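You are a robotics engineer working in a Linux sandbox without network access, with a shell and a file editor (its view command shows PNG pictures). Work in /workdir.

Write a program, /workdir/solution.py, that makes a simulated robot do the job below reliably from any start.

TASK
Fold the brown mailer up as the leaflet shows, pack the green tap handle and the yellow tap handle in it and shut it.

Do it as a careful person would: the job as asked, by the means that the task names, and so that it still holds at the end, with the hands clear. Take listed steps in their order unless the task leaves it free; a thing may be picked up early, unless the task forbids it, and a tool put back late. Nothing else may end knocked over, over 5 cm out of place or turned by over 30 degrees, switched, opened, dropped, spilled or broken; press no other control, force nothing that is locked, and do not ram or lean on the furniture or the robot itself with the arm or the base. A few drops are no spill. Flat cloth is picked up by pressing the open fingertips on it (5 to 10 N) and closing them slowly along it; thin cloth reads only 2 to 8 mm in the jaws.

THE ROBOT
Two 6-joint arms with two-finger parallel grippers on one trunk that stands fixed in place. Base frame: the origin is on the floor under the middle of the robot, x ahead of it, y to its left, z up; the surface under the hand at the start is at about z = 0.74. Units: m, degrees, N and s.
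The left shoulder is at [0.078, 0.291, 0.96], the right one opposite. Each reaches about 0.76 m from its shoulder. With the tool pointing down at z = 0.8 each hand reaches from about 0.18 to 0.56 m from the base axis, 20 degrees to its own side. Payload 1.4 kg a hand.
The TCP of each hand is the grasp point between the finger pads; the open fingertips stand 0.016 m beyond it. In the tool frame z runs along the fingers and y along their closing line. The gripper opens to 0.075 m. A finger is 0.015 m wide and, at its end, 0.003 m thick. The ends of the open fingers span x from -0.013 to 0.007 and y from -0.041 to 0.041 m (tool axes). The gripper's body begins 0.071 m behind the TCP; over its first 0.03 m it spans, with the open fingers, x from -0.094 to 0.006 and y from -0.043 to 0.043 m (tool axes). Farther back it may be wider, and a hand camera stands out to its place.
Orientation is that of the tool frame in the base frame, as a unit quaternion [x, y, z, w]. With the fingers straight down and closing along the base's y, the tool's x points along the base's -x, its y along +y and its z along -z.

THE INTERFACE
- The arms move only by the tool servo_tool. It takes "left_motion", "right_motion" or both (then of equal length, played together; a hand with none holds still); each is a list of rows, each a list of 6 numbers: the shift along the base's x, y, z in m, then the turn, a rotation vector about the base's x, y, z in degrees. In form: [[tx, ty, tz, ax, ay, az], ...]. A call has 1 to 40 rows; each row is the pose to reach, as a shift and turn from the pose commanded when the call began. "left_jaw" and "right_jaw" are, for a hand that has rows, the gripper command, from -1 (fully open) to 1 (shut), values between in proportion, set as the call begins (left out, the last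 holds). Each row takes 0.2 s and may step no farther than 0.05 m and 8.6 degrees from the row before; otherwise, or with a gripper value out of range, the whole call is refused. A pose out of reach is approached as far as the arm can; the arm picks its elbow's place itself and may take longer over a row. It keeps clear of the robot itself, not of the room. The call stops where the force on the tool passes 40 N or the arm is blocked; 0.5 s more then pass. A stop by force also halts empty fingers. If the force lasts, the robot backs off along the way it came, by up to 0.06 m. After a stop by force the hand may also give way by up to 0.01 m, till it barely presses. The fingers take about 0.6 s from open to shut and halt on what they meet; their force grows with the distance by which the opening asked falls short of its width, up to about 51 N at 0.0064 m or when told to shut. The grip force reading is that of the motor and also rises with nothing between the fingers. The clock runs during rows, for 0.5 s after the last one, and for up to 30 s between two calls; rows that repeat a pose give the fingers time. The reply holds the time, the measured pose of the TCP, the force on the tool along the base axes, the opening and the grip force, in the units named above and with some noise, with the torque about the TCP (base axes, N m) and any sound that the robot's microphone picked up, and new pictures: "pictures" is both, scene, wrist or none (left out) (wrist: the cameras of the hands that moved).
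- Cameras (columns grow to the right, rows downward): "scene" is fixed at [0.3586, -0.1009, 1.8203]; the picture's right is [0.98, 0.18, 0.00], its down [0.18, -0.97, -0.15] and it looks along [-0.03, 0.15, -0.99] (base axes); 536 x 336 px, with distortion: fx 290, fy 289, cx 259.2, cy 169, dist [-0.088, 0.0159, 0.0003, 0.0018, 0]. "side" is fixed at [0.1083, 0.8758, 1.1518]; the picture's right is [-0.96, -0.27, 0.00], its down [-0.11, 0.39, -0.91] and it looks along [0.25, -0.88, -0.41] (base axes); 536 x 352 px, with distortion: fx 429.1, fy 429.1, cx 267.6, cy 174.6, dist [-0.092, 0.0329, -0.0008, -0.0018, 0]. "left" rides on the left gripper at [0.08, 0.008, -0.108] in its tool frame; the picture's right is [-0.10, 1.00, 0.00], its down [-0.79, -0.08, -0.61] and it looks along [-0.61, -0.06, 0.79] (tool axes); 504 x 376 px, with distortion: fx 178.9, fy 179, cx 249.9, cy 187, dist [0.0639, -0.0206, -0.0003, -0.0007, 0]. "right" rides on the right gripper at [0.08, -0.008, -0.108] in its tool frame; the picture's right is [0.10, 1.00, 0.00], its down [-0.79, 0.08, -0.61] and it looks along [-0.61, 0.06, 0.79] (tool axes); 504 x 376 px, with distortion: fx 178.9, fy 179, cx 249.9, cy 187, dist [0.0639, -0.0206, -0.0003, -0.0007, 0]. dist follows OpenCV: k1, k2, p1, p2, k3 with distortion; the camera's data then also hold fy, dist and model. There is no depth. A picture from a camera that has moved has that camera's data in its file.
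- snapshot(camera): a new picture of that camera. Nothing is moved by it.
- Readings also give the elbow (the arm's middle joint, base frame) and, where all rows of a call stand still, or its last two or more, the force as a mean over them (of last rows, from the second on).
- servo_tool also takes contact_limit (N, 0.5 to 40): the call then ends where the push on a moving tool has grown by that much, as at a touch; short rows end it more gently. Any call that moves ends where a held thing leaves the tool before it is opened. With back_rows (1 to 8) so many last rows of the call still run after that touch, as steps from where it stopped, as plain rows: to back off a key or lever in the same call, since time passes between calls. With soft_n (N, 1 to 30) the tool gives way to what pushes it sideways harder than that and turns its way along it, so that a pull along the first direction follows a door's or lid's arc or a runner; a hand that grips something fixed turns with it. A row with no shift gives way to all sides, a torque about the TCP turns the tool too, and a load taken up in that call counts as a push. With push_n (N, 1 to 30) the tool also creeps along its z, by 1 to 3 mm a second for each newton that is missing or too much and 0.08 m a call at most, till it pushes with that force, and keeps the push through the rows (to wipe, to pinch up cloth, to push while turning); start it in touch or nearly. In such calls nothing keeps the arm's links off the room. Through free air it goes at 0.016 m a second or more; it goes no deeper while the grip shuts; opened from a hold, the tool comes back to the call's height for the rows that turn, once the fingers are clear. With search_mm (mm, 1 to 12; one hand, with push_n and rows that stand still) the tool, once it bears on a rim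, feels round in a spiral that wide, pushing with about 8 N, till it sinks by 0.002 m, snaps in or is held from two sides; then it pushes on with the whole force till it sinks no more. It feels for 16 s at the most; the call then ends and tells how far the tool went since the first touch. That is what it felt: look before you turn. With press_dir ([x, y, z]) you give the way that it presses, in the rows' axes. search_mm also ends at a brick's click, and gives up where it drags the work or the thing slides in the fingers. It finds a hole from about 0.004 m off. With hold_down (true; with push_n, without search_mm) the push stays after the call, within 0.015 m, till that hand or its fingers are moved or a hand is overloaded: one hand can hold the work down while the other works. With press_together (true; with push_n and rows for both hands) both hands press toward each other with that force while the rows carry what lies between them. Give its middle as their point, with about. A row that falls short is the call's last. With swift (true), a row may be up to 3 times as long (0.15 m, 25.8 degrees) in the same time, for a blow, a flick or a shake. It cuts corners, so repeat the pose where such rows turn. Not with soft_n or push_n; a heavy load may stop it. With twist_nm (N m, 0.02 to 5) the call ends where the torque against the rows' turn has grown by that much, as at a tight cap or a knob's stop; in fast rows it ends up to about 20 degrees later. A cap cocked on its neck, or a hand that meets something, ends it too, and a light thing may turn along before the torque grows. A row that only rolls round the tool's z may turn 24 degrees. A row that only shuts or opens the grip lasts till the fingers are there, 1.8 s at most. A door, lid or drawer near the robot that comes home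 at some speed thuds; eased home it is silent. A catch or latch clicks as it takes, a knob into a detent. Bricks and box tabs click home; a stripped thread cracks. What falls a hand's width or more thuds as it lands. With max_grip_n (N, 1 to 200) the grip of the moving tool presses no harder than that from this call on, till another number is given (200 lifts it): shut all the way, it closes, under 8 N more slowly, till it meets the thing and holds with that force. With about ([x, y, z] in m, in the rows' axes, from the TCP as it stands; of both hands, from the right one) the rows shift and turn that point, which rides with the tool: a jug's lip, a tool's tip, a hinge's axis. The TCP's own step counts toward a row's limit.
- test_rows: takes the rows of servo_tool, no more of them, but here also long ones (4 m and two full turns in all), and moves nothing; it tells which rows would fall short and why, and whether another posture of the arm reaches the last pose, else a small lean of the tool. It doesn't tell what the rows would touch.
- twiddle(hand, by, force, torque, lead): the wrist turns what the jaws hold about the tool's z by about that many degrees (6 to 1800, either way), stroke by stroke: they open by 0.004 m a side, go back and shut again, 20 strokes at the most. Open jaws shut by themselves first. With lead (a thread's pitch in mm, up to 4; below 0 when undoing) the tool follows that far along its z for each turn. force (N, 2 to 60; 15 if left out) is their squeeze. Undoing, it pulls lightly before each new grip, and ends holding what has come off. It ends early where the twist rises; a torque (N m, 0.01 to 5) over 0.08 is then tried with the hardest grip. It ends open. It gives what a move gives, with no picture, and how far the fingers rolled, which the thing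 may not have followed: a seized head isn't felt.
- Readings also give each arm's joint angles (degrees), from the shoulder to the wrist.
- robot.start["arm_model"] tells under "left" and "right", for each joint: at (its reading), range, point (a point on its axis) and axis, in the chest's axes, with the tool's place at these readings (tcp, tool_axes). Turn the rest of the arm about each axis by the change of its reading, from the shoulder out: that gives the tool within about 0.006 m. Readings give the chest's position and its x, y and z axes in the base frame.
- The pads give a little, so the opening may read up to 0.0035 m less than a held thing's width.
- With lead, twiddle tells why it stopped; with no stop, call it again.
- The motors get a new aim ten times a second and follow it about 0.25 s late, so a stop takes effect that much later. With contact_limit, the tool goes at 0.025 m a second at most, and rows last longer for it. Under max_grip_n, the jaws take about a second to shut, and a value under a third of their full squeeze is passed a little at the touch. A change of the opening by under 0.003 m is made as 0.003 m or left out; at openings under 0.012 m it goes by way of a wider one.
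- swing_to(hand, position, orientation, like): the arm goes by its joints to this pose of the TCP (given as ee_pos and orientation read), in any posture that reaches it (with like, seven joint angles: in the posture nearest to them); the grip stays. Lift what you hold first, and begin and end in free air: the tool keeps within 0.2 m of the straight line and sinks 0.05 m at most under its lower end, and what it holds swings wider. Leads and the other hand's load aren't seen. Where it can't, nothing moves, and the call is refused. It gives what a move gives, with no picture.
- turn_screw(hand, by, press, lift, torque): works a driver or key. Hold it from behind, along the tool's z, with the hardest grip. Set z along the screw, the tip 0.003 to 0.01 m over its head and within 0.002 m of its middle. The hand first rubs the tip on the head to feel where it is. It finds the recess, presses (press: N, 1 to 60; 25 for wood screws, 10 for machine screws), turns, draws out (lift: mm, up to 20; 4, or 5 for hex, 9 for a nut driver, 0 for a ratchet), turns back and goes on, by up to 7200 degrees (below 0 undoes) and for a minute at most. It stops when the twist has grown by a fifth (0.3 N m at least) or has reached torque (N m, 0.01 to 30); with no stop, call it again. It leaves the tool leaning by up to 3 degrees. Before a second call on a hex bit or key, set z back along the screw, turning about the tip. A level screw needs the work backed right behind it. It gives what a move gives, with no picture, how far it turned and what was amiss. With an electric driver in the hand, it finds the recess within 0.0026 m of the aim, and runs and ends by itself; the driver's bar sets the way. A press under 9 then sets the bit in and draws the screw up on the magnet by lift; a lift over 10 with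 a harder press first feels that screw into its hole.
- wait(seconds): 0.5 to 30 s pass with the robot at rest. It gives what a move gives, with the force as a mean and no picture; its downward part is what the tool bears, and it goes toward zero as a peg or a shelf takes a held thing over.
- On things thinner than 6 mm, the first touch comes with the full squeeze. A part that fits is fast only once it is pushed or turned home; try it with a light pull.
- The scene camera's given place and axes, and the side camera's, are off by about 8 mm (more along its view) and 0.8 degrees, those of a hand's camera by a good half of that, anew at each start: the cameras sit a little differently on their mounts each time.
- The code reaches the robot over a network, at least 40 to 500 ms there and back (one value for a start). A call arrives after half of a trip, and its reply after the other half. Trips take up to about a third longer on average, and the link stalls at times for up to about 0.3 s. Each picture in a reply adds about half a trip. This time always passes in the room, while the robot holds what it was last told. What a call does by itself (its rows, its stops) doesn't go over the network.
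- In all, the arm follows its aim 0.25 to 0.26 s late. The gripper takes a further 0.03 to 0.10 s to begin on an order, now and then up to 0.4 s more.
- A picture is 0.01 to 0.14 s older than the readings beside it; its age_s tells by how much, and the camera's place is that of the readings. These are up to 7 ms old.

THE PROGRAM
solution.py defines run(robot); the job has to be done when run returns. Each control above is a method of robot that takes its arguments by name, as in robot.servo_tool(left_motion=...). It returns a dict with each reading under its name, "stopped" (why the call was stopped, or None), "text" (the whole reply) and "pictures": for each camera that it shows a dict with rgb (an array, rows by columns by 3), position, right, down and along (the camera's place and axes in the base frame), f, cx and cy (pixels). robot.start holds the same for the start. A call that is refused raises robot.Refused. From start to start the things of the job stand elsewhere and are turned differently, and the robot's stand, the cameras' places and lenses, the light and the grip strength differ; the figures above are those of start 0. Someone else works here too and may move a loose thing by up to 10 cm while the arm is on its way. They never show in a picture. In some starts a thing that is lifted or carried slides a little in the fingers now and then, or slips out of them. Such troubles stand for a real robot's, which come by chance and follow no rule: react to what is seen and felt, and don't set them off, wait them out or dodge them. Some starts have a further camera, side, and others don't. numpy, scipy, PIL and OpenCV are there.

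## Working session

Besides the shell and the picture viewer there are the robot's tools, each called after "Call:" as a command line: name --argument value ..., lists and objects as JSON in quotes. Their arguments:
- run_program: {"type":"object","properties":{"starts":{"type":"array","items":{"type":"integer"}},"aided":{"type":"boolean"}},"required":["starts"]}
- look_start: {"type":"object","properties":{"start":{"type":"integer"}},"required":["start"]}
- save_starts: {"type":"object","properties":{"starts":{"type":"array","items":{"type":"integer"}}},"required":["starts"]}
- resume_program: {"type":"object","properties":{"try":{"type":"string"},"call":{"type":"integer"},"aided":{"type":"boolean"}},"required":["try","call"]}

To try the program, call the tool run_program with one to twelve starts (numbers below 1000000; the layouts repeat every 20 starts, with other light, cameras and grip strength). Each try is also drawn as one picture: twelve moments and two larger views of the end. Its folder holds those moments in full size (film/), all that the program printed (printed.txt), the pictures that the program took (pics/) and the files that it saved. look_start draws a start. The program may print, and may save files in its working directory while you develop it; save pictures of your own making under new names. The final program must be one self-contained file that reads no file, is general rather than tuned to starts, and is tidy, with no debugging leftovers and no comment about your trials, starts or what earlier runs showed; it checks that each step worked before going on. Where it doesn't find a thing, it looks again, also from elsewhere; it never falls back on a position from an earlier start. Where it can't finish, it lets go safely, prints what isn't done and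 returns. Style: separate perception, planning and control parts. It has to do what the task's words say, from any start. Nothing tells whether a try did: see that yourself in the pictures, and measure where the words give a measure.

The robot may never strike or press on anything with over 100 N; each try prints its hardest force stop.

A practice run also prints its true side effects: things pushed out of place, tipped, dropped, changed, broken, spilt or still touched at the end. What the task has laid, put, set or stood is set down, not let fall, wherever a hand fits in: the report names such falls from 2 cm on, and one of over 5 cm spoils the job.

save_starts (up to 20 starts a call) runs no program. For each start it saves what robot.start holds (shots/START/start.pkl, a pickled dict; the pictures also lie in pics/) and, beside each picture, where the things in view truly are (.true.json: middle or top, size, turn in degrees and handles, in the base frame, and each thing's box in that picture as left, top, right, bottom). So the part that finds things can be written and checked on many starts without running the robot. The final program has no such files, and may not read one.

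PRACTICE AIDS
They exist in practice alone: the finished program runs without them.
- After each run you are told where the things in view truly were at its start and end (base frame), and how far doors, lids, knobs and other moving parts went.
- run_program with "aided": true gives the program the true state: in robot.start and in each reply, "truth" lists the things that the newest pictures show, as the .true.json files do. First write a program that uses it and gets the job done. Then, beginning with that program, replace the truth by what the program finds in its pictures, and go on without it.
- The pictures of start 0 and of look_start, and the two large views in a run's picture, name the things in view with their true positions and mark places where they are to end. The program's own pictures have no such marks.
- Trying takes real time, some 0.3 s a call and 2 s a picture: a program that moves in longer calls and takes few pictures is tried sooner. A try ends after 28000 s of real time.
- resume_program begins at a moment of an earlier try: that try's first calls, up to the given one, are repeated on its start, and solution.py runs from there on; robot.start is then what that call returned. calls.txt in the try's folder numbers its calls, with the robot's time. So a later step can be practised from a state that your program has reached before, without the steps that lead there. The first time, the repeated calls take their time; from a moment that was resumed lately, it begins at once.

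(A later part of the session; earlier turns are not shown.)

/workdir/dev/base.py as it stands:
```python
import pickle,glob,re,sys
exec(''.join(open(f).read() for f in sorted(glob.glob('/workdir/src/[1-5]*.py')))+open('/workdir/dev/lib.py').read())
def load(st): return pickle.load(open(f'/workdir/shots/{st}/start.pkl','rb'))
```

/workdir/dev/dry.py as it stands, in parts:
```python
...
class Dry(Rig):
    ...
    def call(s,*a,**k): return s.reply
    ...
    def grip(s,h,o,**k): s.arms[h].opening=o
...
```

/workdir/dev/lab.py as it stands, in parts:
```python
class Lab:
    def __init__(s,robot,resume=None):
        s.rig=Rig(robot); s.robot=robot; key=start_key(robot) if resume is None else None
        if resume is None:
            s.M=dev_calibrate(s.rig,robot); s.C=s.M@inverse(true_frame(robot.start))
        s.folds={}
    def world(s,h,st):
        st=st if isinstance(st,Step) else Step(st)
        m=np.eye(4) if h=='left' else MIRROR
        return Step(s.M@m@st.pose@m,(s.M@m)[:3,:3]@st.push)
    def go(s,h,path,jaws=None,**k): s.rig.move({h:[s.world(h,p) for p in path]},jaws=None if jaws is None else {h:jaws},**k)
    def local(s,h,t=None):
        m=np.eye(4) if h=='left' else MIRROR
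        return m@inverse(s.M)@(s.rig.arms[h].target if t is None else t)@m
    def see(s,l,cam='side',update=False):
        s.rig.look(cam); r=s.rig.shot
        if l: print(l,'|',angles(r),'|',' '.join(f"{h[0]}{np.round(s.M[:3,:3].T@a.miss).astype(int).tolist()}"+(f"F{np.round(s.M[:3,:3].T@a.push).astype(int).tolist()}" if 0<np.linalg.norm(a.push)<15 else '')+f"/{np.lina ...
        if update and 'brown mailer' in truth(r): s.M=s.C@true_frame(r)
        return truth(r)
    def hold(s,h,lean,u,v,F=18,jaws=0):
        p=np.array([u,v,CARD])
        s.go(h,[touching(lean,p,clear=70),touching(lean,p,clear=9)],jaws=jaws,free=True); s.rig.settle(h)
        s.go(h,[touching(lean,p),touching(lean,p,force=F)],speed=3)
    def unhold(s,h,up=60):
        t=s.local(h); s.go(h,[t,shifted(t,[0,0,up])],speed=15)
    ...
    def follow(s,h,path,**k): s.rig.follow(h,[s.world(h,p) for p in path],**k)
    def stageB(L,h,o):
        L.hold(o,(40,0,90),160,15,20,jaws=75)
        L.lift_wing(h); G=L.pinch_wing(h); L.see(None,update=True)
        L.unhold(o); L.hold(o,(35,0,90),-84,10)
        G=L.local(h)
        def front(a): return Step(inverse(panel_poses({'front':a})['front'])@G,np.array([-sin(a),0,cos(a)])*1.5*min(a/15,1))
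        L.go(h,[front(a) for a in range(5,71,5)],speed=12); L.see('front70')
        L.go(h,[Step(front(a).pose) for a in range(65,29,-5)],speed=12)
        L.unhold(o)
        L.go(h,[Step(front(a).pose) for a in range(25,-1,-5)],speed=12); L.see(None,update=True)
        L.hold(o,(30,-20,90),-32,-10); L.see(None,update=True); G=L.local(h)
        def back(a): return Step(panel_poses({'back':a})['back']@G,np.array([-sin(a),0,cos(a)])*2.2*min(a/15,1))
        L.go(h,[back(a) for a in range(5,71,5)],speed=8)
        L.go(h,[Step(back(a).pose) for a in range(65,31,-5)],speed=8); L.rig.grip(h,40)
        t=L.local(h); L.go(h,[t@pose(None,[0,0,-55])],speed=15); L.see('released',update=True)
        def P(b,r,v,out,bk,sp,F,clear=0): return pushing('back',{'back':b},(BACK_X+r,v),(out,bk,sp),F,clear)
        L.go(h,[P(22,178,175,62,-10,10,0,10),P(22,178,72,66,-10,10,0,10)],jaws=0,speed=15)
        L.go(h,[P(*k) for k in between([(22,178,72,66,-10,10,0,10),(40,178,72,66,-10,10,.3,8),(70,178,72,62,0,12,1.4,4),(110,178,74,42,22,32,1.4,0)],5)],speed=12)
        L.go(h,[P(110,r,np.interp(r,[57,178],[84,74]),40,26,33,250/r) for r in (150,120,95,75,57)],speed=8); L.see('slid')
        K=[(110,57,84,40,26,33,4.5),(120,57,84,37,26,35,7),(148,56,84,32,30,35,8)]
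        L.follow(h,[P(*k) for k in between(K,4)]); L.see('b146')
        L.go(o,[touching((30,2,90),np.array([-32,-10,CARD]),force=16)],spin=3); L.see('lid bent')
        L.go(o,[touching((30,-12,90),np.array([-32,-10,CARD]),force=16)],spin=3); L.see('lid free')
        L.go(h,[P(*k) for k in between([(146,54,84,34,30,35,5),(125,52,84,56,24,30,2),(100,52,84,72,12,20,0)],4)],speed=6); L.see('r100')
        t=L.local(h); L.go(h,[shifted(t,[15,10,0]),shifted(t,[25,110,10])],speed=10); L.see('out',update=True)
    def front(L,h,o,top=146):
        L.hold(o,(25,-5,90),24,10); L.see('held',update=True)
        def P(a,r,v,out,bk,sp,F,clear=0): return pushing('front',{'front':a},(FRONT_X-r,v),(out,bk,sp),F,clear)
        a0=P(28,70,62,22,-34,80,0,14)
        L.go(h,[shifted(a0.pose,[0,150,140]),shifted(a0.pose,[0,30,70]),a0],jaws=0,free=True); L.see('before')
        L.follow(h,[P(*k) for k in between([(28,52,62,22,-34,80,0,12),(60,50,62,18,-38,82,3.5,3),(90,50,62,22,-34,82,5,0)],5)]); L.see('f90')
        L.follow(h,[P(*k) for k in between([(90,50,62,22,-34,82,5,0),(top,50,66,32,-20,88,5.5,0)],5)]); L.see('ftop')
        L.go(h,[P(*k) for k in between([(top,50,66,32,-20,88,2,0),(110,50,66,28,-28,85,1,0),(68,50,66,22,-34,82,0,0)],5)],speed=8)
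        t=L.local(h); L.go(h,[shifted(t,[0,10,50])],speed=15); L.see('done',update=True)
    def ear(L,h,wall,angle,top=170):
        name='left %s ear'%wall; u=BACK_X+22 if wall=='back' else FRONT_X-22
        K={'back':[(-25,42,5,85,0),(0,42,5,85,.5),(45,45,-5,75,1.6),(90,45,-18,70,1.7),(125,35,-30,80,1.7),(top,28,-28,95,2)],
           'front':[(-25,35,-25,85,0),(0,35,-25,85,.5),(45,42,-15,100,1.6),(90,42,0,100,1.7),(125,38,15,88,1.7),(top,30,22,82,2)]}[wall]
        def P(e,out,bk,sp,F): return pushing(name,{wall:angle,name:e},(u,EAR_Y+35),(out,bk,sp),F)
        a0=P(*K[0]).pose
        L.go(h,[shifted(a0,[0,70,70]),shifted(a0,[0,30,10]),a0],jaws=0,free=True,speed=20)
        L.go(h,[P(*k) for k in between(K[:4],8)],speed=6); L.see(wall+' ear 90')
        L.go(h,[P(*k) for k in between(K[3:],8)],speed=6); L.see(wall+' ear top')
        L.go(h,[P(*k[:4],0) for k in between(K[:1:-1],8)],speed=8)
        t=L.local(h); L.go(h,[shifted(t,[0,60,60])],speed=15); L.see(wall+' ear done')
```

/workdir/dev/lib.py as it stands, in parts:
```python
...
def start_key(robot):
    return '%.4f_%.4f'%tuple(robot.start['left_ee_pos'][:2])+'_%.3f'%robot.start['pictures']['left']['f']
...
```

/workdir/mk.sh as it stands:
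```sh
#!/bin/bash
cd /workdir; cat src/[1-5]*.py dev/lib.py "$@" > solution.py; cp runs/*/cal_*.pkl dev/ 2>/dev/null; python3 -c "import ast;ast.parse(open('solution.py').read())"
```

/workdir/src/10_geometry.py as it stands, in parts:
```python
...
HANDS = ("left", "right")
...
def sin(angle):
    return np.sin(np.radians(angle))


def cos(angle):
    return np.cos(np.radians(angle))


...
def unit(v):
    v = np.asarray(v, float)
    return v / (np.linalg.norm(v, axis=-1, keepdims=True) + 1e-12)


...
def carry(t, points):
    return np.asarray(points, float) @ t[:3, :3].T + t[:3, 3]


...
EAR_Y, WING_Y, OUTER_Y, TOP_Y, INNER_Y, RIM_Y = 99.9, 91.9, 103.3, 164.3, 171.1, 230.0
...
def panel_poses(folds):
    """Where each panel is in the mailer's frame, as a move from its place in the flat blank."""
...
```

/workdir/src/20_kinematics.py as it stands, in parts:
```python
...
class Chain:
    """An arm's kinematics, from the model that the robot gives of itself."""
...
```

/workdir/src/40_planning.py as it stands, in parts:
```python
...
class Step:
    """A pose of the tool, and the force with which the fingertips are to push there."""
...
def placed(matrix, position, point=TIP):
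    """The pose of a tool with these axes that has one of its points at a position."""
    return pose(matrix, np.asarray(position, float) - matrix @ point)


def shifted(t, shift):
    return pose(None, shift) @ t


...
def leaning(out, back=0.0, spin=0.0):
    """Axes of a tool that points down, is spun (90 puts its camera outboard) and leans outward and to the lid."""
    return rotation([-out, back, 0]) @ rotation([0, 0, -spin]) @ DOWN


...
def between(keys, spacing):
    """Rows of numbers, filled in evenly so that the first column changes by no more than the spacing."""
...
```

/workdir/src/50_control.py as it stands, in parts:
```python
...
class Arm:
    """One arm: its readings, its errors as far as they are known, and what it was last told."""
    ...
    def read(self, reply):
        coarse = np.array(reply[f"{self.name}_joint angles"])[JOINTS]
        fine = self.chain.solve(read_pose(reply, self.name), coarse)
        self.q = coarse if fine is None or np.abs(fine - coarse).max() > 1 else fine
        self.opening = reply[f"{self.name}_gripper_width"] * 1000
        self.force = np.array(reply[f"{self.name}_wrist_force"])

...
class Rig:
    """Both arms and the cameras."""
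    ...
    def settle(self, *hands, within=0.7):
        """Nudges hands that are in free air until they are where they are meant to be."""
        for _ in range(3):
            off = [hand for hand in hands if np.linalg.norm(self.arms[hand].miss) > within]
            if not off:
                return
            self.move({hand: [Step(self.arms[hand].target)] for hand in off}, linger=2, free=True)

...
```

```bash
cd /workdir; python3 - <<'E'
s=open('/workdir/dev/lab.py').read()
s=s.replace("""        s.rig=Rig(robot); s.robot=robot; key=start_key(robot) if resume is None else None
        if resume is None:
            s.M""","""        s.robot=robot
        if resume:
            d=pickle.load(open(resume,'rb'));s.M,s.C=d['M'],d['C'];s.rig=Rig.__new__(Rig);s.rig.robot=robot;s.rig.reply=robot.start;s.rig.arms={}
            for h in HANDS:
                a=Arm.__new__(Arm);a.__dict__=d[h];c=Chain.__new__(Chain);c.__dict__=a.chain;a.chain=c;s.rig.arms[h]=a
        else:
            s.rig=Rig(robot)
            s.M""")
s=s.replace("(148,56,84,32,30,35,8)","(156,56,84,30,30,35,10)").replace("top=146","top=156").replace("EAR_Y+35","EAR_Y+30")
s=s.replace("""        L.go(h,[P(*k) for k in between(K[:4],8)],speed=6); L.see(wall+' ear 90')
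        L.go(h,[P(*k) for k in between(K[3:],8)],speed=6); L.see(wall+' ear top')""","""        L.follow(h,[P(*k) for k in between(K,8)],speed=6,most=2,rows=3); L.see(wall+' ear top')""")
s=s.replace("L.go(h,[P(*k[:4],0) for k in between(K[:1:-1],8)],speed=8)","L.go(h,[P(*k[:4],0) for k in between(K[:2:-1]+[(65,*K[3][1:])],8)],speed=8)")
s+='''    def checkpoint(s,name):
        if hasattr(s.rig,'dry'): return
        s.rig.call('wait',seconds=0.5)
        d={h:{**a.__dict__,'chain':a.chain.__dict__} for h,a in s.rig.arms.items()}
        pickle.dump({'M':s.M,'C':s.C,**d},open(name+'.pkl','wb'))
    def drag(L,o,d):
        t=L.local(o); F=np.array([0,0,-5.]); e=unit(d); L.go(o,[Step(t,F)])
        L.follow(o,[Step(shifted(t,5*e),F+3*e),Step(shifted(t,d),F+3*e)],speed=5,most=2)
    def lift_side(L,h,u=-26):
        R=RIM_Y-OUTER_Y; A=L.rig.arms[h]
        def P(v,z,F=(0,0,0),tilt=7,depth=0): return Step(placed(leaning(tilt,-8),[u,v,z],[5,37.5,16-depth]),F)
        def where(): return carry(L.local(h,A.pose),[5,37.5,16])
        L.go(h,[P(RIM_Y+25,60),P(RIM_Y+8,12)],free=True,jaws=75); L.rig.settle(h)
        L.go(h,[P(RIM_Y+8,-2),P(RIM_Y+8,-2,(0,0,-2))],speed=3); z0=where()[2]
        L.go(h,[P(RIM_Y-4,z0,(0,-2,-2)),P(RIM_Y-3,z0,(0,-6,-3))],speed=3)
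        def arc(a,F,tilt,depth): return P(OUTER_Y+(R-3)*cos(a),z0+R*sin(a),(0,-F,0),tilt,depth)
        L.go(h,[arc(a,6-a/8,7,0) for a in range(2,17,2)],speed=2); L.see('side16')
        K=[(16,4,7,0),(30,2,12,6),(60,1.2,28,12),(88,1,35,12)]
        L.go(h,[arc(*k) for k in between(K,6)],speed=8); L.see('side88')
        L.go(h,[arc(a,0,35,12) for a in (75,60,45)]+[P(255,70,tilt=35)],speed=15); L.see('side rest',update=True)
    def wrap(L,h,u=-8):
        def P(a,phi,rho,lam,w,F):
            t=panel_poses({'left outer':a,'left top':min(phi,90),'left inner':max(phi-90,0)})['left inner']
            return Step(placed(leaning(lam,-12),carry(t,[u,INNER_Y+rho,-1.2]),[1.5,-w/2-1.15,16]),t[:3,2]*F)
        a0=P(26,0,42,62,20,0).pose
        L.go(h,[shifted(a0,[0,60,15]),a0],jaws=20,speed=15)
        L.go(h,[P(a,a/10,42,62,20,1) for a in (35,45,55,65)],speed=10)
        L.go(h,[P(a,a/10,42,62,60,1) for a in (70,80,90)],speed=10,jaws=60); L.see('up')
        L.go(h,[P(*k) for k in [(91,20,42,58,60,2),(92,35,42,52,60,2.5),(92,50,42,45,60,2.5)]],speed=6); L.see('phi50')
        for k in [(91,70,42,32,57,2.5),(90,90,42,18,54,2.5),(90,103,42,10,51,3),(90,116,42,5,48,3),(90,128,42,2,43,3),(90,140,42,0,38,3)]:
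            L.go(h,[P(*k)],jaws=k[4],speed=6)
            if k[1] in(90,116,140): L.see('phi%d'%k[1])
        for w in (28,18,10):
            L.go(h,[placed(leaning(0,-12),[u,105-w/2,28],[1.5,0,16])],jaws=w,speed=6); L.see('w%d'%w); print(L.rig.arms[h].opening,[l for l in L.rig.reply.get('text','').split('\\n') if 'sound' in l])
        L.rig.grip(h,0); L.see('shut'); print(L.rig.arms[h].opening,[l for l in L.rig.reply.get('text','').split('\\n') if 'sound' in l])
        L.rig.grip(h,30); L.see('opened')
'''
open('/workdir/dev/lab.py','w').write(s)
E
cat > dev/e18.py <<'E'
def run(robot):
    L=Lab(robot); h,o='right','left'
    L.stageB(h,o); L.drag(o,[75,0,0])
    L.unhold(o); T=L.see('free',update=True)
    L.front(h,o); L.unhold(o); L.hold(o,(35,0,90),0,55); T=L.see('held',update=True); L.checkpoint('walls')
    for w in ('front','back'): L.ear(h,w,84)
    L.checkpoint('ears')
    L.lift_side(h); L.checkpoint('side'); L.wrap(h)
E
cd dev; python3 dry.py 3 lab.py e18.py 2>&1| grep -v '|' | grep -v "trunk -"; cd ..; ./mk.sh dev/lab.py dev/e18.py
```

```text
pinch 0
line [5, 80, 49] ['right'] arms 48 trunk 5 low 75 joint 37
line [5, 81, 49] ['right'] arms 9 trunk 62 low 76 joint 40
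line [5, 81, 49] ['right'] arms 3 trunk 70 low 72 joint 41
line [5, 81, 49] ['right'] arms 2 trunk 73 low 67 joint 41
line [5, 81, 49] ['right'] arms 1 trunk 77 low 61 joint 42
line [5, 81, 49] ['right'] arms 4 trunk 78 low 58 joint 43
line [5, 82, 16] ['right'] arms 1 trunk 1 low 58 joint 32
28 []
18 []
10 []
0 []
```

```bash
cd /workdir; sed -i 's/(top,50,66,32,-20,88/(top,50,76,35,-20,88/g; s/(110,50,66,28,-28,85,1,0)/(110,50,72,28,-28,85,1,0)/; s/(25,-5,90),24,10)/(25,-5,90),24,20)/' dev/lab.py; cd dev; python3 dry.py 3 lab.py e18.py 2>&1| grep -v '|' | grep -v "trunk -"; cd ..; ./mk.sh dev/lab.py dev/e18.py
```

```text
pinch 0
line [5, 80, 49] ['right'] arms 50 trunk 5 low 75 joint 37
line [5, 81, 49] ['right'] arms 10 trunk 67 low 72 joint 38
line [5, 81, 49] ['right'] arms 12 trunk 70 low 65 joint 38
line [5, 81, 49] ['right'] arms 12 trunk 74 low 52 joint 39
line [5, 82, 16] ['right'] arms 12 trunk 1 low 52 joint 32
28 []
18 []
10 []
0 []
```

Call:
run_program --starts '[3]' --aided true

```text
start 3: the program ran to its end; ended at 425 s after 189 calls; force stops 0; side effects: handle box is still touched; picture: runs/041_start3/film.png
truly, at the start (base frame, m): brown mailer middle [0.368, 0.042, 0.741], turned -90.0 degrees; green tap handle middle [0.475, 0.423, 0.749], turned -91.0 degrees; brown mailer inside top [0.372, 0.042, 0.743], turned -90.0 degrees; yellow tap handle middle [0.566, -0.192, 0.749], turned -173.0 degrees; brown mailer left wall top middle [0.368, 0.21, 0.741], turned to -0.0 degrees (shut 90.0, open 0.0); brown mailer left outer wall middle [0.368, 0.176, 0.741], turned to -0.0 degrees (shut 90.0, open 0.0); brown mailer left inner wall middle [0.368, 0.243, 0.741], turned to -0.0 degrees (shut 90.0, open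 0.0); brown mailer left front ear middle [0.287, 0.165, 0.741], turned to -0.0 degrees (shut 90.0, open 0.0); brown mailer left back ear middle [0.449, 0.165, 0.741], turned to 0.0 degrees (shut 90.0, open 0.0); brown mailer front wall middle [0.286, 0.042, 0.741], turned to 0.0 degrees (shut 90.0, open 0.0); brown mailer back wall middle [0.45, 0.042, 0.741], turned to -0.0 degrees (shut 90.0, open 0.0); brown mailer left lid wing middle [0.53, 0.157, 0.741], turned to 0.0 degrees (shut 90.0, open 0.0); brown mailer lid middle [0.531, 0.043, 0.741], turned to -0.0 degrees (shut 90.0, open 0.0); brown mailer right front ear middle [0.288, -0.08, 0.741], turned to -0.0 degrees (shut 90.0, open 0.0); brown mailer right outer wall middle [0.368, -0.092, 0.741], turned to -0.0 degrees (shut 90.0, open 0.0); brown mailer right inner wall middle [0.368, -0.158, 0.741], turned to -0.0 degrees (shut 90.0, open 0.0)
truly, at the end (base frame, m): brown mailer middle [0.413, 0.035, 0.741], turned -86.0 degrees; green tap handle middle [0.475, 0.423, 0.749], turned -91.0 degrees; brown mailer inside top [0.417, 0.036, 0.743], turned -86.0 degrees; yellow tap handle middle [0.566, -0.192, 0.749], turned -173.0 degrees; brown mailer right front ear middle [0.38, -0.069, 0.776], turned to 85.8 degrees (shut 90.0, open 0.0); brown mailer right back ear middle [0.461, -0.062, 0.777], turned to 89.6 degrees (shut 90.0, open 0.0); brown mailer right outer wall middle [0.422, -0.098, 0.742], turned to 0.4 degrees (shut 90.0, open 0.0); brown mailer left outer wall middle [0.404, 0.169, 0.742], turned to 0.1 degrees (shut 90.0, open 0.0); brown mailer right wall top middle [0.424, -0.132, 0.742], turned to 0.4 degrees (shut 90.0, open 0.0); brown mailer left front ear middle [0.344, 0.154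, 0.769], turned to -1.0 degrees (shut 90.0, open 0.0); brown mailer front wall middle [0.351, 0.031, 0.77], turned to 70.3 degrees (shut 90.0, open 0.0); brown mailer left back ear middle [0.472, 0.161, 0.767], turned to -12.6 degrees (shut 90.0, open 0.0); brown mailer back wall middle [0.476, 0.039, 0.77], turned to 67.8 degrees (shut 90.0, open 0.0); brown mailer left wall top middle [0.402, 0.203, 0.742], turned to -0.1 degrees (shut 90.0, open 0.0); brown mailer right inner wall middle [0.426, -0.165, 0.743], turned to 0.5 degrees (shut 90.0, open 0.0); brown mailer right lid wing middle [0.536, -0.07, 0.827], turned to 20.7 degrees (shut 90.0, open 0.0)
truly, parts that move: brown mailer left wall top turns from 90 (shut) to 0 (open) degrees: -0 at the start, -0.1 to -0 on the way, -0.1 at the end; brown mailer left outer wall turns from 90 (shut) to 0 (open) degrees: -0 at the start, -0 to 1.2 on the way, 0.1 at the end; brown mailer left inner wall turns from 90 (shut) to 0 (open) degrees: -0 at the start, -0 to -0 on the way, -0 at the end; brown mailer left front ear turns from 90 (shut) to 0 (open) degrees: -0 at the start, -6.7 to 0.3 on the way, -1 at the end; brown mailer left back ear turns from 90 (shut) to 0 (open) degrees: 0 at the start, -28.6 to 0.2 on the way, -12.6 at the end; brown mailer front wall turns from 90 (shut) to 0 (open) degrees: 0 at the start, 0 to 138.1 on the way, 70.3 at the end; brown mailer back wall turns from 90 (shut) to 0 (open) degrees: -0 at the start, -0 to 147.3 on the way, 67.8 at the end; brown mailer left lid wing turns from 90 (shut) to 0 (open) degrees: 0 at the start, 0 to 0.1 on the way, 0.1 at the end
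0, 38.0, 741.0],1.0,t0 | l[2, -1, 4]/18 r[1, 2, 4]F[6, 2, -1]/3
ftop | B=78 F=138 lid=-38 Lbe=-13 Lfe=-7 Rbe=-13 Rfe=-7 M=[412.0, 36.0, 741.0],4.0,t0 | l[-1, 0, 4]/18 r[3, -6, -5]F[2, -4, -2]/7
done | B=78 F=79 lid=-38 Lbe=-13 Lfe=-1 Rbe=-13 Rfe=-1 M=[412.0, 36.0, 741.0],4.0,t0 | l[-1, 0, 4]/19 r[-2, -5, -5]/2
held | B=78 F=79 lid=-38 Lbe=-13 Lfe=-1 Rfe=-1 M=[413.0, 36.0, 741.0],4.0,t0 | l[3, -2, 4]/18 r[-1, -3, -3]/2
front ear top | B=77 F=70 Lbe=-13 Lfe=-1 Rbe=-13 Rfe=152 M=[413.0, 36.0, 741.0],4.0,t0 | l[4, -1, 4]/18 r[1, 1, 1]F[-1, 0, 0]/2
front ear done | B=77 F=70 Lbe=-13 Lfe=-1 Rbe=-13 Rfe=86 M=[413.0, 36.0, 741.0],4.0,t0 | l[4, -1, 4]/19 r[1, 0, -2]/2
back ear top | B=68 F=70 lid=-42 Lbe=-13 Lfe=-1 Rbe=159 Rfe=86 Rw=21 M=[413.0, 36.0, 741.0],4.0,t0 | l[4, -1, 4]/17 r[-1, 0, -1]F[1, 0, 1]/1
back ear done | B=68 F=70 Lbe=-13 Lfe=-1 Rbe=90 Rfe=86 Rw=21 M=[413.0, 36.0, 741.0],4.0,t0 | l[4, -1, 4]/19 r[0, 1, -1]/2
side16 | B=68 F=70 Lbe=-13 Lfe=-1 Rbe=90 Rfe=86 Ro=9 Rt=8 Ri=7 M=[413.0, 36.0, 741.0],4.0,t0 | l[4, -1, 4]/19 r[1, 0, -1]F[0, 4, 0]/3
side88 | B=68 F=70 lid=-42 Lbe=-13 Lfe=-1 Rbe=90 Rfe=86 Rw=21 M=[413.0, 36.0, 741.0],4.0,t0 | l[4, 0, 4]/19 r[1, -4, 0]F[0, 1, 0]/1
side rest | B=68 F=70 lid=-42 Lbe=-13 Lfe=-1 M=[413.0, 36.0, 741.0],4.0,t0 | l[4, 0, 4]/18 r[1, 1, 0]/3
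up | B=68 F=70 Lbe=-13 Lfe=-1 Rbe=90 Rfe=86 Rw=21 M=[413.0, 36.0, 741.0],4.0,t0 | l[4, 0, 4]/18 r[0, -3, 0]F[0, 1, 0]/2
phi50 | B=68 F=70 Lbe=-13 Lfe=-1 Rbe=90 Rfe=86 Rw=21 M=[413.0, 35.0, 741.0],4.0,t0 | l[4, 0, 4]/18 r[7, -4, 6]F[0, 2, -2]/1
phi90 | B=68 F=70 Lbe=-13 Lfe=-1 Rbe=90 Rfe=86 Rw=21 M=[413.0, 35.0, 741.0],4.0,t0 | l[4, 0, 4]/18 r[8, 3, 9]F[0, 0, -2]/2
phi116 | B=68 F=70 Lbe=-13 Lfe=-1 Rbe=90 Rfe=86 M=[413.0, 35.0, 741.0],4.0,t0 | l[4, 0, 4]/18 r[9, 10, 11]F[0, -1, -3]/2
phi140 | B=68 F=70 Lbe=-13 Lfe=-1 Rbe=90 Rfe=86 M=[413.0, 35.0, 741.0],4.0,t0 | l[4, 0, 4]/18 r[9, 15, 11]F[0, -2, -2]/1
w28 | B=68 F=70 Lbe=-13 Lfe=-1 Rbe=90 Rfe=86 Rw=21 M=[413.0, 35.0, 741.0],4.0,t0 | l[4, 0, 4]/18 r[3, 3, 6]/1
28.0 []
w18 | B=68 F=70 Lbe=-13 Lfe=-1 Rbe=90 Rfe=86 Rw=21 M=[413.0, 35.0, 741.0],4.0,t0 | l[4, 0, 4]/18 r[-2, 0, -1]/3
18.0 []
w10 | B=68 F=70 Lbe=-13 Lfe=-1 Rbe=90 Rfe=86 Rw=21 M=[413.0, 35.0, 741.0],4.0,t0 | l[4, 0, 4]/18 r[-2, 0, 1]/3
10.0 []
shut | B=68 F=70 Lbe=-13 Lfe=-1 Rbe=90 Rfe=86 Rw=21 M=[413.0, 35.0, 741.0],4.0,t0 | l[4, 0, 4]/18 r[-1, 0, 1]/3
0.0 []
opened | B=68 F=70 Lbe=-13 Lfe=-1 Rbe=90 Rfe=86 Rw=21 M=[413.0, 35.0, 741.0],4.0,t0 | l[4, 0, 4]/18 r[-1, 0, 1]/3
```

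```bash
cd /workdir; grep -n wait runs/041_start3/calls.txt; python3 - <<'E'
s=open('/workdir/dev/lab.py').read()
s=s.replace("""L.go(h,[arc(a,6-a/8,7,0) for a in range(2,17,2)],speed=2); L.see('side16')
        K=[(16,4,7,0),(30,2,12,6),(60,1.2,28,12),(88,1,35,12)]
        L.go(h,[arc(*k) for k in between(K,6)],speed=8); L.see('side88')""","""L.go(h,[arc(a,6-a/12,7,0) for a in range(2,19,2)],speed=2); L.see('side18')
        L.go(h,[arc(20,4.5,20,4),arc(24,4,32,18)],speed=3,spin=3); L.see('scooped')
        K=[(24,4,32,18),(45,2,35,18),(88,1,35,18)]
        L.go(h,[arc(*k) for k in between(K,6)],speed=8); L.see('side88')""")
s=s.replace("arc(a,0,35,12)","arc(a,0,35,18)")
open('/workdir/dev/lab.py','w').write(s)
E
cat > dev/e20.py <<'E'
def run(robot):
    L=Lab(robot,'/workdir/runs/041_start3/ears.pkl'); h,o='right','left'
    L.lift_side(h); L.checkpoint('side'); L.wrap(h)
E
./mk.sh dev/lab.py dev/e20.py
```

```text
122:122 284.5 s wait
153:153 351.8 s wait
164:164 384.6 s wait
```

Call:
resume_program --try "041_start3" --call 153 --aided true

```text
start 3: the program ran to its end; ended at 430 s after 39 calls; force stops 0; side effects: handle box is still touched; picture: runs/042_start3/film.png
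truly, at the start (base frame, m): brown mailer middle [0.368, 0.042, 0.741], turned -90.0 degrees; green tap handle middle [0.475, 0.423, 0.749], turned -91.0 degrees; brown mailer inside top [0.372, 0.042, 0.743], turned -90.0 degrees; yellow tap handle middle [0.566, -0.192, 0.749], turned -173.0 degrees; brown mailer left wall top middle [0.368, 0.21, 0.741], turned to -0.0 degrees (shut 90.0, open 0.0); brown mailer left outer wall middle [0.368, 0.176, 0.741], turned to -0.0 degrees (shut 90.0, open 0.0); brown mailer left inner wall middle [0.368, 0.243, 0.741], turned to -0.0 degrees (shut 90.0, open 0.0); brown mailer left front ear middle [0.287, 0.165, 0.741], turned to -0.0 degrees (shut 90.0, open 0.0); brown mailer left back ear middle [0.449, 0.165, 0.741], turned to 0.0 degrees (shut 90.0, open 0.0); brown mailer front wall middle [0.286, 0.042, 0.741], turned to 0.0 degrees (shut 90.0, open 0.0); brown mailer back wall middle [0.45, 0.042, 0.741], turned to -0.0 degrees (shut 90.0, open 0.0); brown mailer left lid wing middle [0.53, 0.157, 0.741], turned to 0.0 degrees (shut 90.0, open 0.0); brown mailer lid middle [0.531, 0.043, 0.741], turned to -0.0 degrees (shut 90.0, open 0.0); brown mailer right front ear middle [0.288, -0.08, 0.741], turned to -0.0 degrees (shut 90.0, open 0.0); brown mailer right outer wall middle [0.368, -0.092, 0.741], turned to -0.0 degrees (shut 90.0, open 0.0); brown mailer right inner wall middle [0.368, -0.158, 0.741], turned to -0.0 degrees (shut 90.0, open 0.0)
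truly, at the end (base frame, m): brown mailer middle [0.413, 0.035, 0.741], turned -86.0 degrees; green tap handle middle [0.475, 0.423, 0.749], turned -91.0 degrees; brown mailer inside top [0.417, 0.036, 0.743], turned -86.0 degrees; yellow tap handle middle [0.566, -0.192, 0.749], turned -173.0 degrees; brown mailer right front ear middle [0.38, -0.068, 0.776], turned to 86.1 degrees (shut 90.0, open 0.0); brown mailer right back ear middle [0.461, -0.062, 0.777], turned to 89.6 degrees (shut 90.0, open 0.0); brown mailer right outer wall middle [0.422, -0.098, 0.741], turned to -0.0 degrees (shut 90.0, open 0.0); brown mailer left outer wall middle [0.404, 0.169, 0.742], turned to 0.1 degrees (shut 90.0, open 0.0); brown mailer right wall top middle [0.424, -0.132, 0.743], turned to 16.4 degrees (shut 90.0, open 0.0); brown mailer left front ear middle [0.344, 0.154, 0.769], turned to -1.0 degrees (shut 90.0, open 0.0); brown mailer front wall middle [0.352, 0.031, 0.77], turned to 70.5 degrees (shut 90.0, open 0.0); brown mailer left back ear middle [0.472, 0.161, 0.767], turned to -12.6 degrees (shut 90.0, open 0.0); brown mailer back wall middle [0.476, 0.039, 0.77], turned to 67.8 degrees (shut 90.0, open 0.0); brown mailer left wall top middle [0.402, 0.203, 0.742], turned to -0.1 degrees (shut 90.0, open 0.0); brown mailer right inner wall middle [0.426, -0.163, 0.754], turned to 4.4 degrees (shut 90.0, open 0.0); brown mailer right lid wing middle [0.536, -0.07, 0.827], turned to 20.7 degrees (shut 90.0, open 0.0)
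truly, parts that move: brown mailer left wall top turns from 90 (shut) to 0 (open) degrees: -0 at the start, -0.1 to -0 on the way, -0.1 at the end; brown mailer left outer wall turns from 90 (shut) to 0 (open) degrees: -0 at the start, -0 to 1.2 on the way, 0.1 at the end; brown mailer left inner wall turns from 90 (shut) to 0 (open) degrees: -0 at the start, -0 to -0 on the way, -0 at the end; brown mailer left front ear turns from 90 (shut) to 0 (open) degrees: -0 at the start, -6.7 to 0.3 on the way, -1 at the end; brown mailer left back ear turns from 90 (shut) to 0 (open) degrees: 0 at the start, -28.6 to 0.2 on the way, -12.6 at the end; brown mailer front wall turns from 90 (shut) to 0 (open) degrees: 0 at the start, 0 to 138.1 on the way, 70.5 at the end; brown mailer back wall turns from 90 (shut) to 0 (open) degrees: -0 at the start, -0 to 147.3 on the way, 67.8 at the end; brown mailer left lid wing turns from 90 (shut) to 0 (open) degrees: 0 at the start, 0 to 0.1 on the way, 0.1 at the end
side18 | B=68 F=70 Lbe=-13 Lfe=-1 Rbe=90 Rfe=86 Ro=9 Rt=9 Ri=8 M=[413.0, 36.0, 741.0],4.0,t0 | l[4, -1, 4]/18 r[3, 0, 1]F[0, 4, 0]/1
scooped | B=68 F=70 Lbe=-13 Lfe=-1 Rbe=90 Rfe=86 Ro=5 Rt=12 Ri=11 M=[413.0, 36.0, 741.0],4.0,t0 | l[4, -1, 4]/19 r[4, 12, 4]F[0, 4, 0]/5
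side88 | B=68 F=70 lid=-42 Lbe=-13 Lfe=-1 Rbe=90 Rfe=86 Rw=21 M=[413.0, 36.0, 741.0],4.0,t0 | l[4, -1, 4]/18 r[1, -2, -1]F[0, 1, 0]/3
side rest | B=68 F=70 lid=-42 Lbe=-13 Lfe=-1 Rt=16 Ri=4 M=[413.0, 36.0, 741.0],4.0,t0 | l[4, -1, 4]/19 r[0, 1, 1]/2
up | B=68 F=70 Lbe=-13 Lfe=-1 Rbe=90 Rfe=86 Rt=16 Ri=4 Rw=21 M=[413.0, 36.0, 741.0],4.0,t0 | l[4, -1, 4]/18 r[1, -3, 0]F[0, 1, 0]/1
phi50 | B=68 F=70 Lbe=-13 Lfe=-1 Rbe=90 Rfe=86 Rt=16 Ri=4 Rw=21 M=[413.0, 36.0, 741.0],4.0,t0 | l[4, -1, 4]/18 r[7, -3, 6]F[0, 2, -2]/2
phi90 | B=68 F=70 Lbe=-13 Lfe=-1 Rbe=90 Rfe=84 Rt=16 Ri=4 Rw=21 M=[413.0, 36.0, 741.0],4.0,t0 | l[4, -1, 4]/18 r[8, 2, 9]F[0, 0, -2]/1
phi116 | B=68 F=70 Lbe=-13 Lfe=-1 Rbe=90 Rfe=84 Rt=16 Ri=4 M=[413.0, 36.0, 741.0],4.0,t0 | l[4, 0, 4]/20 r[9, 9, 12]F[0, -1, -3]/1
phi140 | B=68 F=70 Lbe=-13 Lfe=-1 Rbe=90 Rfe=84 Rt=16 Ri=4 M=[413.0, 35.0, 741.0],4.0,t0 | l[4, 0, 4]/19 r[8, 15, 9]F[0, -2, -2]/1
w28 | B=68 F=70 Lbe=-13 Lfe=-1 Rbe=90 Rfe=84 Rt=16 Ri=4 Rw=21 M=[413.0, 35.0, 741.0],4.0,t0 | l[4, 0, 4]/17 r[4, 5, 5]/1
28.0 []
w18 | B=68 F=70 Lbe=-13 Lfe=-1 Rbe=90 Rfe=87 Rt=16 Ri=4 Rw=21 M=[413.0, 35.0, 741.0],4.0,t0 | l[4, 0, 4]/18 r[0, 0, -1]/2
18.0 []
w10 | B=68 F=70 Lbe=-13 Lfe=-1 Rbe=90 Rfe=87 Rt=16 Ri=4 Rw=21 M=[413.0, 35.0, 741.0],4.0,t0 | l[4, 0, 4]/17 r[1, 0, 1]/3
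10.0 []
shut | B=68 F=70 Lbe=-13 Lfe=-1 Rbe=90 Rfe=91 Rt=16 Ri=4 Rw=21 M=[413.0, 35.0, 741.0],4.0,t0 | l[4, 0, 4]/18 r[1, 0, 1]/1
1.8 []
opened | B=68 F=70 Lbe=-13 Lfe=-1 Rbe=90 Rfe=86 Rt=16 Ri=4 Rw=21 M=[413.0, 35.0, 741.0],4.0,t0 | l[4, 0, 4]/18 r[0, 0, 1]/2
```

```bash
cd /workdir; python3 - <<'E'
s=open('/workdir/dev/lab.py').read()
i=s.index("        def arc(a,F,tilt,depth)");j=s.index("    def wrap")
s=s[:i]+"""        L.go(h,[P(TOP_Y+63*cos(t),z0+66*sin(t),(0,-7*(1-t/110),0)) for t in range(4,53,4)],speed=2); L.see('side arc')
        w=where(); L.go(h,[P(w[1]+3,w[2]+2),P(RIM_Y+10,w[2]+5)],speed=8); L.see('side rest',update=True)
"""+s[j:]
i=s.index("        a0=P(26,0,42,62,20,0)");j=s.index("        L.go(h,[P(*k) for k in [(91,20")
s=s[:i]+"""        def U(v,z,lam=50): return placed(leaning(lam,-12),[u,v,z],[1.5,2.3,16])
        L.go(h,[U(RIM_Y+20,30,25),U(RIM_Y+12,10)],jaws=0,speed=15,free=True); L.rig.settle(h)
        L.go(h,[U(RIM_Y+10,4),U(RIM_Y-18,4)],speed=4); L.see('under')
        L.go(h,[P(a,np.interp(a,[-5,20],[10,35]),42,np.interp(a,[0,30],[52,62]),0,1) for a in range(0,50,8)],speed=8); L.see('a48')
        L.go(h,[P(a,35,42,62,30,1) for a in (55,62,70)],speed=10,jaws=30)
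        L.go(h,[P(a,35,42,56,60,1.2) for a in (76,82,90)],speed=10,jaws=60); L.see('up')
"""+s[j:].replace("(91,20,42,58,60,2),(92,35,42,52,60,2.5),","(92,42,42,50,60,2),")
open('/workdir/dev/lab.py','w').write(s)
E
./mk.sh dev/lab.py dev/e20.py
```

```text
(no output)
```

Call:
resume_program --try "041_start3" --call 153 --aided true

```text
start 3: the program ran to its end; ended at 434 s after 43 calls; force stops 0; side effects: handle box is still touched; picture: runs/043_start3/film.png
truly, at the start (base frame, m): brown mailer middle [0.368, 0.042, 0.741], turned -90.0 degrees; green tap handle middle [0.475, 0.423, 0.749], turned -91.0 degrees; brown mailer inside top [0.372, 0.042, 0.743], turned -90.0 degrees; yellow tap handle middle [0.566, -0.192, 0.749], turned -173.0 degrees; brown mailer left wall top middle [0.368, 0.21, 0.741], turned to -0.0 degrees (shut 90.0, open 0.0); brown mailer left outer wall middle [0.368, 0.176, 0.741], turned to -0.0 degrees (shut 90.0, open 0.0); brown mailer left inner wall middle [0.368, 0.243, 0.741], turned to -0.0 degrees (shut 90.0, open 0.0); brown mailer left front ear middle [0.287, 0.165, 0.741], turned to -0.0 degrees (shut 90.0, open 0.0); brown mailer left back ear middle [0.449, 0.165, 0.741], turned to 0.0 degrees (shut 90.0, open 0.0); brown mailer front wall middle [0.286, 0.042, 0.741], turned to 0.0 degrees (shut 90.0, open 0.0); brown mailer back wall middle [0.45, 0.042, 0.741], turned to -0.0 degrees (shut 90.0, open 0.0); brown mailer left lid wing middle [0.53, 0.157, 0.741], turned to 0.0 degrees (shut 90.0, open 0.0); brown mailer lid middle [0.531, 0.043, 0.741], turned to -0.0 degrees (shut 90.0, open 0.0); brown mailer right front ear middle [0.288, -0.08, 0.741], turned to -0.0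 degrees (shut 90.0, open 0.0); brown mailer right outer wall middle [0.368, -0.092, 0.741], turned to -0.0 degrees (shut 90.0, open 0.0); brown mailer right inner wall middle [0.368, -0.158, 0.741], turned to -0.0 degrees (shut 90.0, open 0.0)
truly, at the end (base frame, m): brown mailer middle [0.413, 0.035, 0.741], turned -86.0 degrees; green tap handle middle [0.475, 0.423, 0.749], turned -91.0 degrees; brown mailer inside top [0.417, 0.036, 0.743], turned -86.0 degrees; yellow tap handle middle [0.566, -0.192, 0.749], turned -173.0 degrees; brown mailer right front ear middle [0.38, -0.069, 0.776], turned to 86.1 degrees (shut 90.0, open 0.0); brown mailer right back ear middle [0.461, -0.062, 0.777], turned to 89.6 degrees (shut 90.0, open 0.0); brown mailer right outer wall middle [0.422, -0.098, 0.742], turned to 0.1 degrees (shut 90.0, open 0.0); brown mailer left outer wall middle [0.404, 0.169, 0.742], turned to 0.1 degrees (shut 90.0, open 0.0); brown mailer left front ear middle [0.344, 0.154, 0.769], turned to -1.0 degrees (shut 90.0, open 0.0); brown mailer right wall top middle [0.424, -0.132, 0.742], turned to 6.1 degrees (shut 90.0, open 0.0); brown mailer front wall middle [0.351, 0.031, 0.77], turned to 70.2 degrees (shut 90.0, open 0.0); brown mailer left back ear middle [0.472, 0.161, 0.767], turned to -12.6 degrees (shut 90.0, open 0.0); brown mailer back wall middle [0.476, 0.039, 0.77], turned to 67.8 degrees (shut 90.0, open 0.0); brown mailer left wall top middle [0.402, 0.203, 0.742], turned to -0.1 degrees (shut 90.0, open 0.0); brown mailer right inner wall middle [0.426, -0.165, 0.745], turned to -1.4 degrees (shut 90.0, open 0.0); brown mailer right lid wing middle [0.536, -0.07, 0.827], turned to 20.7 degrees (shut 90.0, open 0.0)
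truly, parts that move: brown mailer left wall top turns from 90 (shut) to 0 (open) degrees: -0 at the start, -0.1 to -0 on the way, -0.1 at the end; brown mailer left outer wall turns from 90 (shut) to 0 (open) degrees: -0 at the start, -0 to 0.1 on the way, 0.1 at the end; brown mailer left inner wall turns from 90 (shut) to 0 (open) degrees: -0 at the start, -0 to -0 on the way, -0 at the end; brown mailer left front ear turns from 90 (shut) to 0 (open) degrees: -0 at the start, -1 to -0 on the way, -1 at the end; brown mailer left back ear turns from 90 (shut) to 0 (open) degrees: 0 at the start, -12.7 to 0 on the way, -12.6 at the end; brown mailer front wall turns from 90 (shut) to 0 (open) degrees: 0 at the start, 0 to 70.3 on the way, 70.2 at the end; brown mailer back wall turns from 90 (shut) to 0 (open) degrees: -0 at the start, -0 to 67.8 on the way, 67.8 at the end; brown mailer left lid wing turns from 90 (shut) to 0 (open) degrees: 0 at the start, 0 to 0.1 on the way, 0.1 at the end
side arc | B=68 F=70 Lbe=-13 Lfe=-1 Rbe=90 Rfe=86 Ro=8 Rt=23 Ri=14 M=[413.0, 36.0, 741.0],4.0,t0 | l[4, -1, 4]/18 r[2, 5, -2]F[0, 4, 0]/4
side rest | B=68 F=70 Lbe=-13 Lfe=-1 Rbe=90 Rfe=86 Rt=6 Ri=-2 M=[413.0, 36.0, 741.0],4.0,t0 | l[4, -1, 4]/19 r[3, 0, 1]/1
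under | B=68 F=70 Lbe=-13 Lfe=-1 Rbe=90 Rfe=86 Rt=6 Ri=-2 M=[413.0, 36.0, 741.0],4.0,t0 | l[4, -1, 4]/18 r[0, 0, 0]/2
a48 | B=68 F=70 Lbe=-13 Lfe=-1 Rbe=90 Rfe=86 Rt=6 Ri=-2 Rw=21 M=[413.0, 36.0, 741.0],4.0,t0 | l[4, -1, 4]/18 r[-1, -2, -2]F[0, 1, 0]/2
up | B=68 F=70 Lbe=-13 Lfe=-1 Rbe=90 Rfe=86 Rt=6 Ri=-1 Rw=21 M=[413.0, 36.0, 741.0],4.0,t0 | l[4, -1, 4]/18 r[2, -1, 0]F[0, 1, -1]/2
phi50 | B=68 F=70 Lbe=-13 Lfe=-1 Rbe=90 Rfe=86 Rt=6 Ri=-1 Rw=21 M=[413.0, 36.0, 741.0],4.0,t0 | l[4, -1, 4]/18 r[6, -4, 4]F[0, 2, -2]/2
phi90 | B=68 F=70 Lbe=-13 Lfe=-1 Rbe=90 Rfe=86 Rt=6 Ri=-1 Rw=21 M=[413.0, 35.0, 741.0],4.0,t0 | l[4, 0, 4]/18 r[7, 3, 6]F[0, 0, -2]/2
phi116 | B=68 F=70 Lbe=-13 Lfe=-1 Rbe=90 Rfe=86 Rt=6 Ri=-1 M=[413.0, 35.0, 741.0],4.0,t0 | l[4, 0, 4]/17 r[10, 9, 9]F[0, -1, -3]/3
phi140 | B=68 F=70 Lbe=-13 Lfe=-1 Rbe=90 Rfe=86 Rt=6 Ri=-1 M=[413.0, 35.0, 741.0],4.0,t0 | l[4, 0, 4]/19 r[7, 14, 8]F[0, -2, -2]/4
w28 | B=68 F=70 Lbe=-13 Lfe=-1 Rbe=90 Rfe=86 Rt=6 Ri=-1 Rw=21 M=[413.0, 35.0, 741.0],4.0,t0 | l[4, 0, 4]/18 r[3, 3, 3]/2
28.0 []
w18 | B=68 F=70 Lbe=-13 Lfe=-1 Rbe=90 Rfe=88 Rt=6 Ri=-1 Rw=21 M=[413.0, 35.0, 741.0],4.0,t0 | l[4, 0, 4]/19 r[0, -1, 0]/1
18.0 []
w10 | B=68 F=70 Lbe=-13 Lfe=-1 Rbe=90 Rfe=89 Rt=6 Ri=-1 Rw=21 M=[413.0, 35.0, 741.0],4.0,t0 | l[4, 0, 4]/19 r[0, -2, 0]/4
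10.0 []
shut | B=68 F=70 Lbe=-13 Lfe=-1 Rbe=90 Rfe=94 Rt=6 Ri=-1 Rw=21 M=[413.0, 35.0, 741.0],4.0,t0 | l[4, 0, 4]/18 r[0, -2, 0]/3
1.6 []
opened | B=68 F=70 Lbe=-13 Lfe=-1 Rbe=90 Rfe=86 Rt=6 Ri=-1 Rw=21 M=[413.0, 35.0, 741.0],4.0,t0 | l[4, 0, 4]/19 r[0, -2, 0]/4
```

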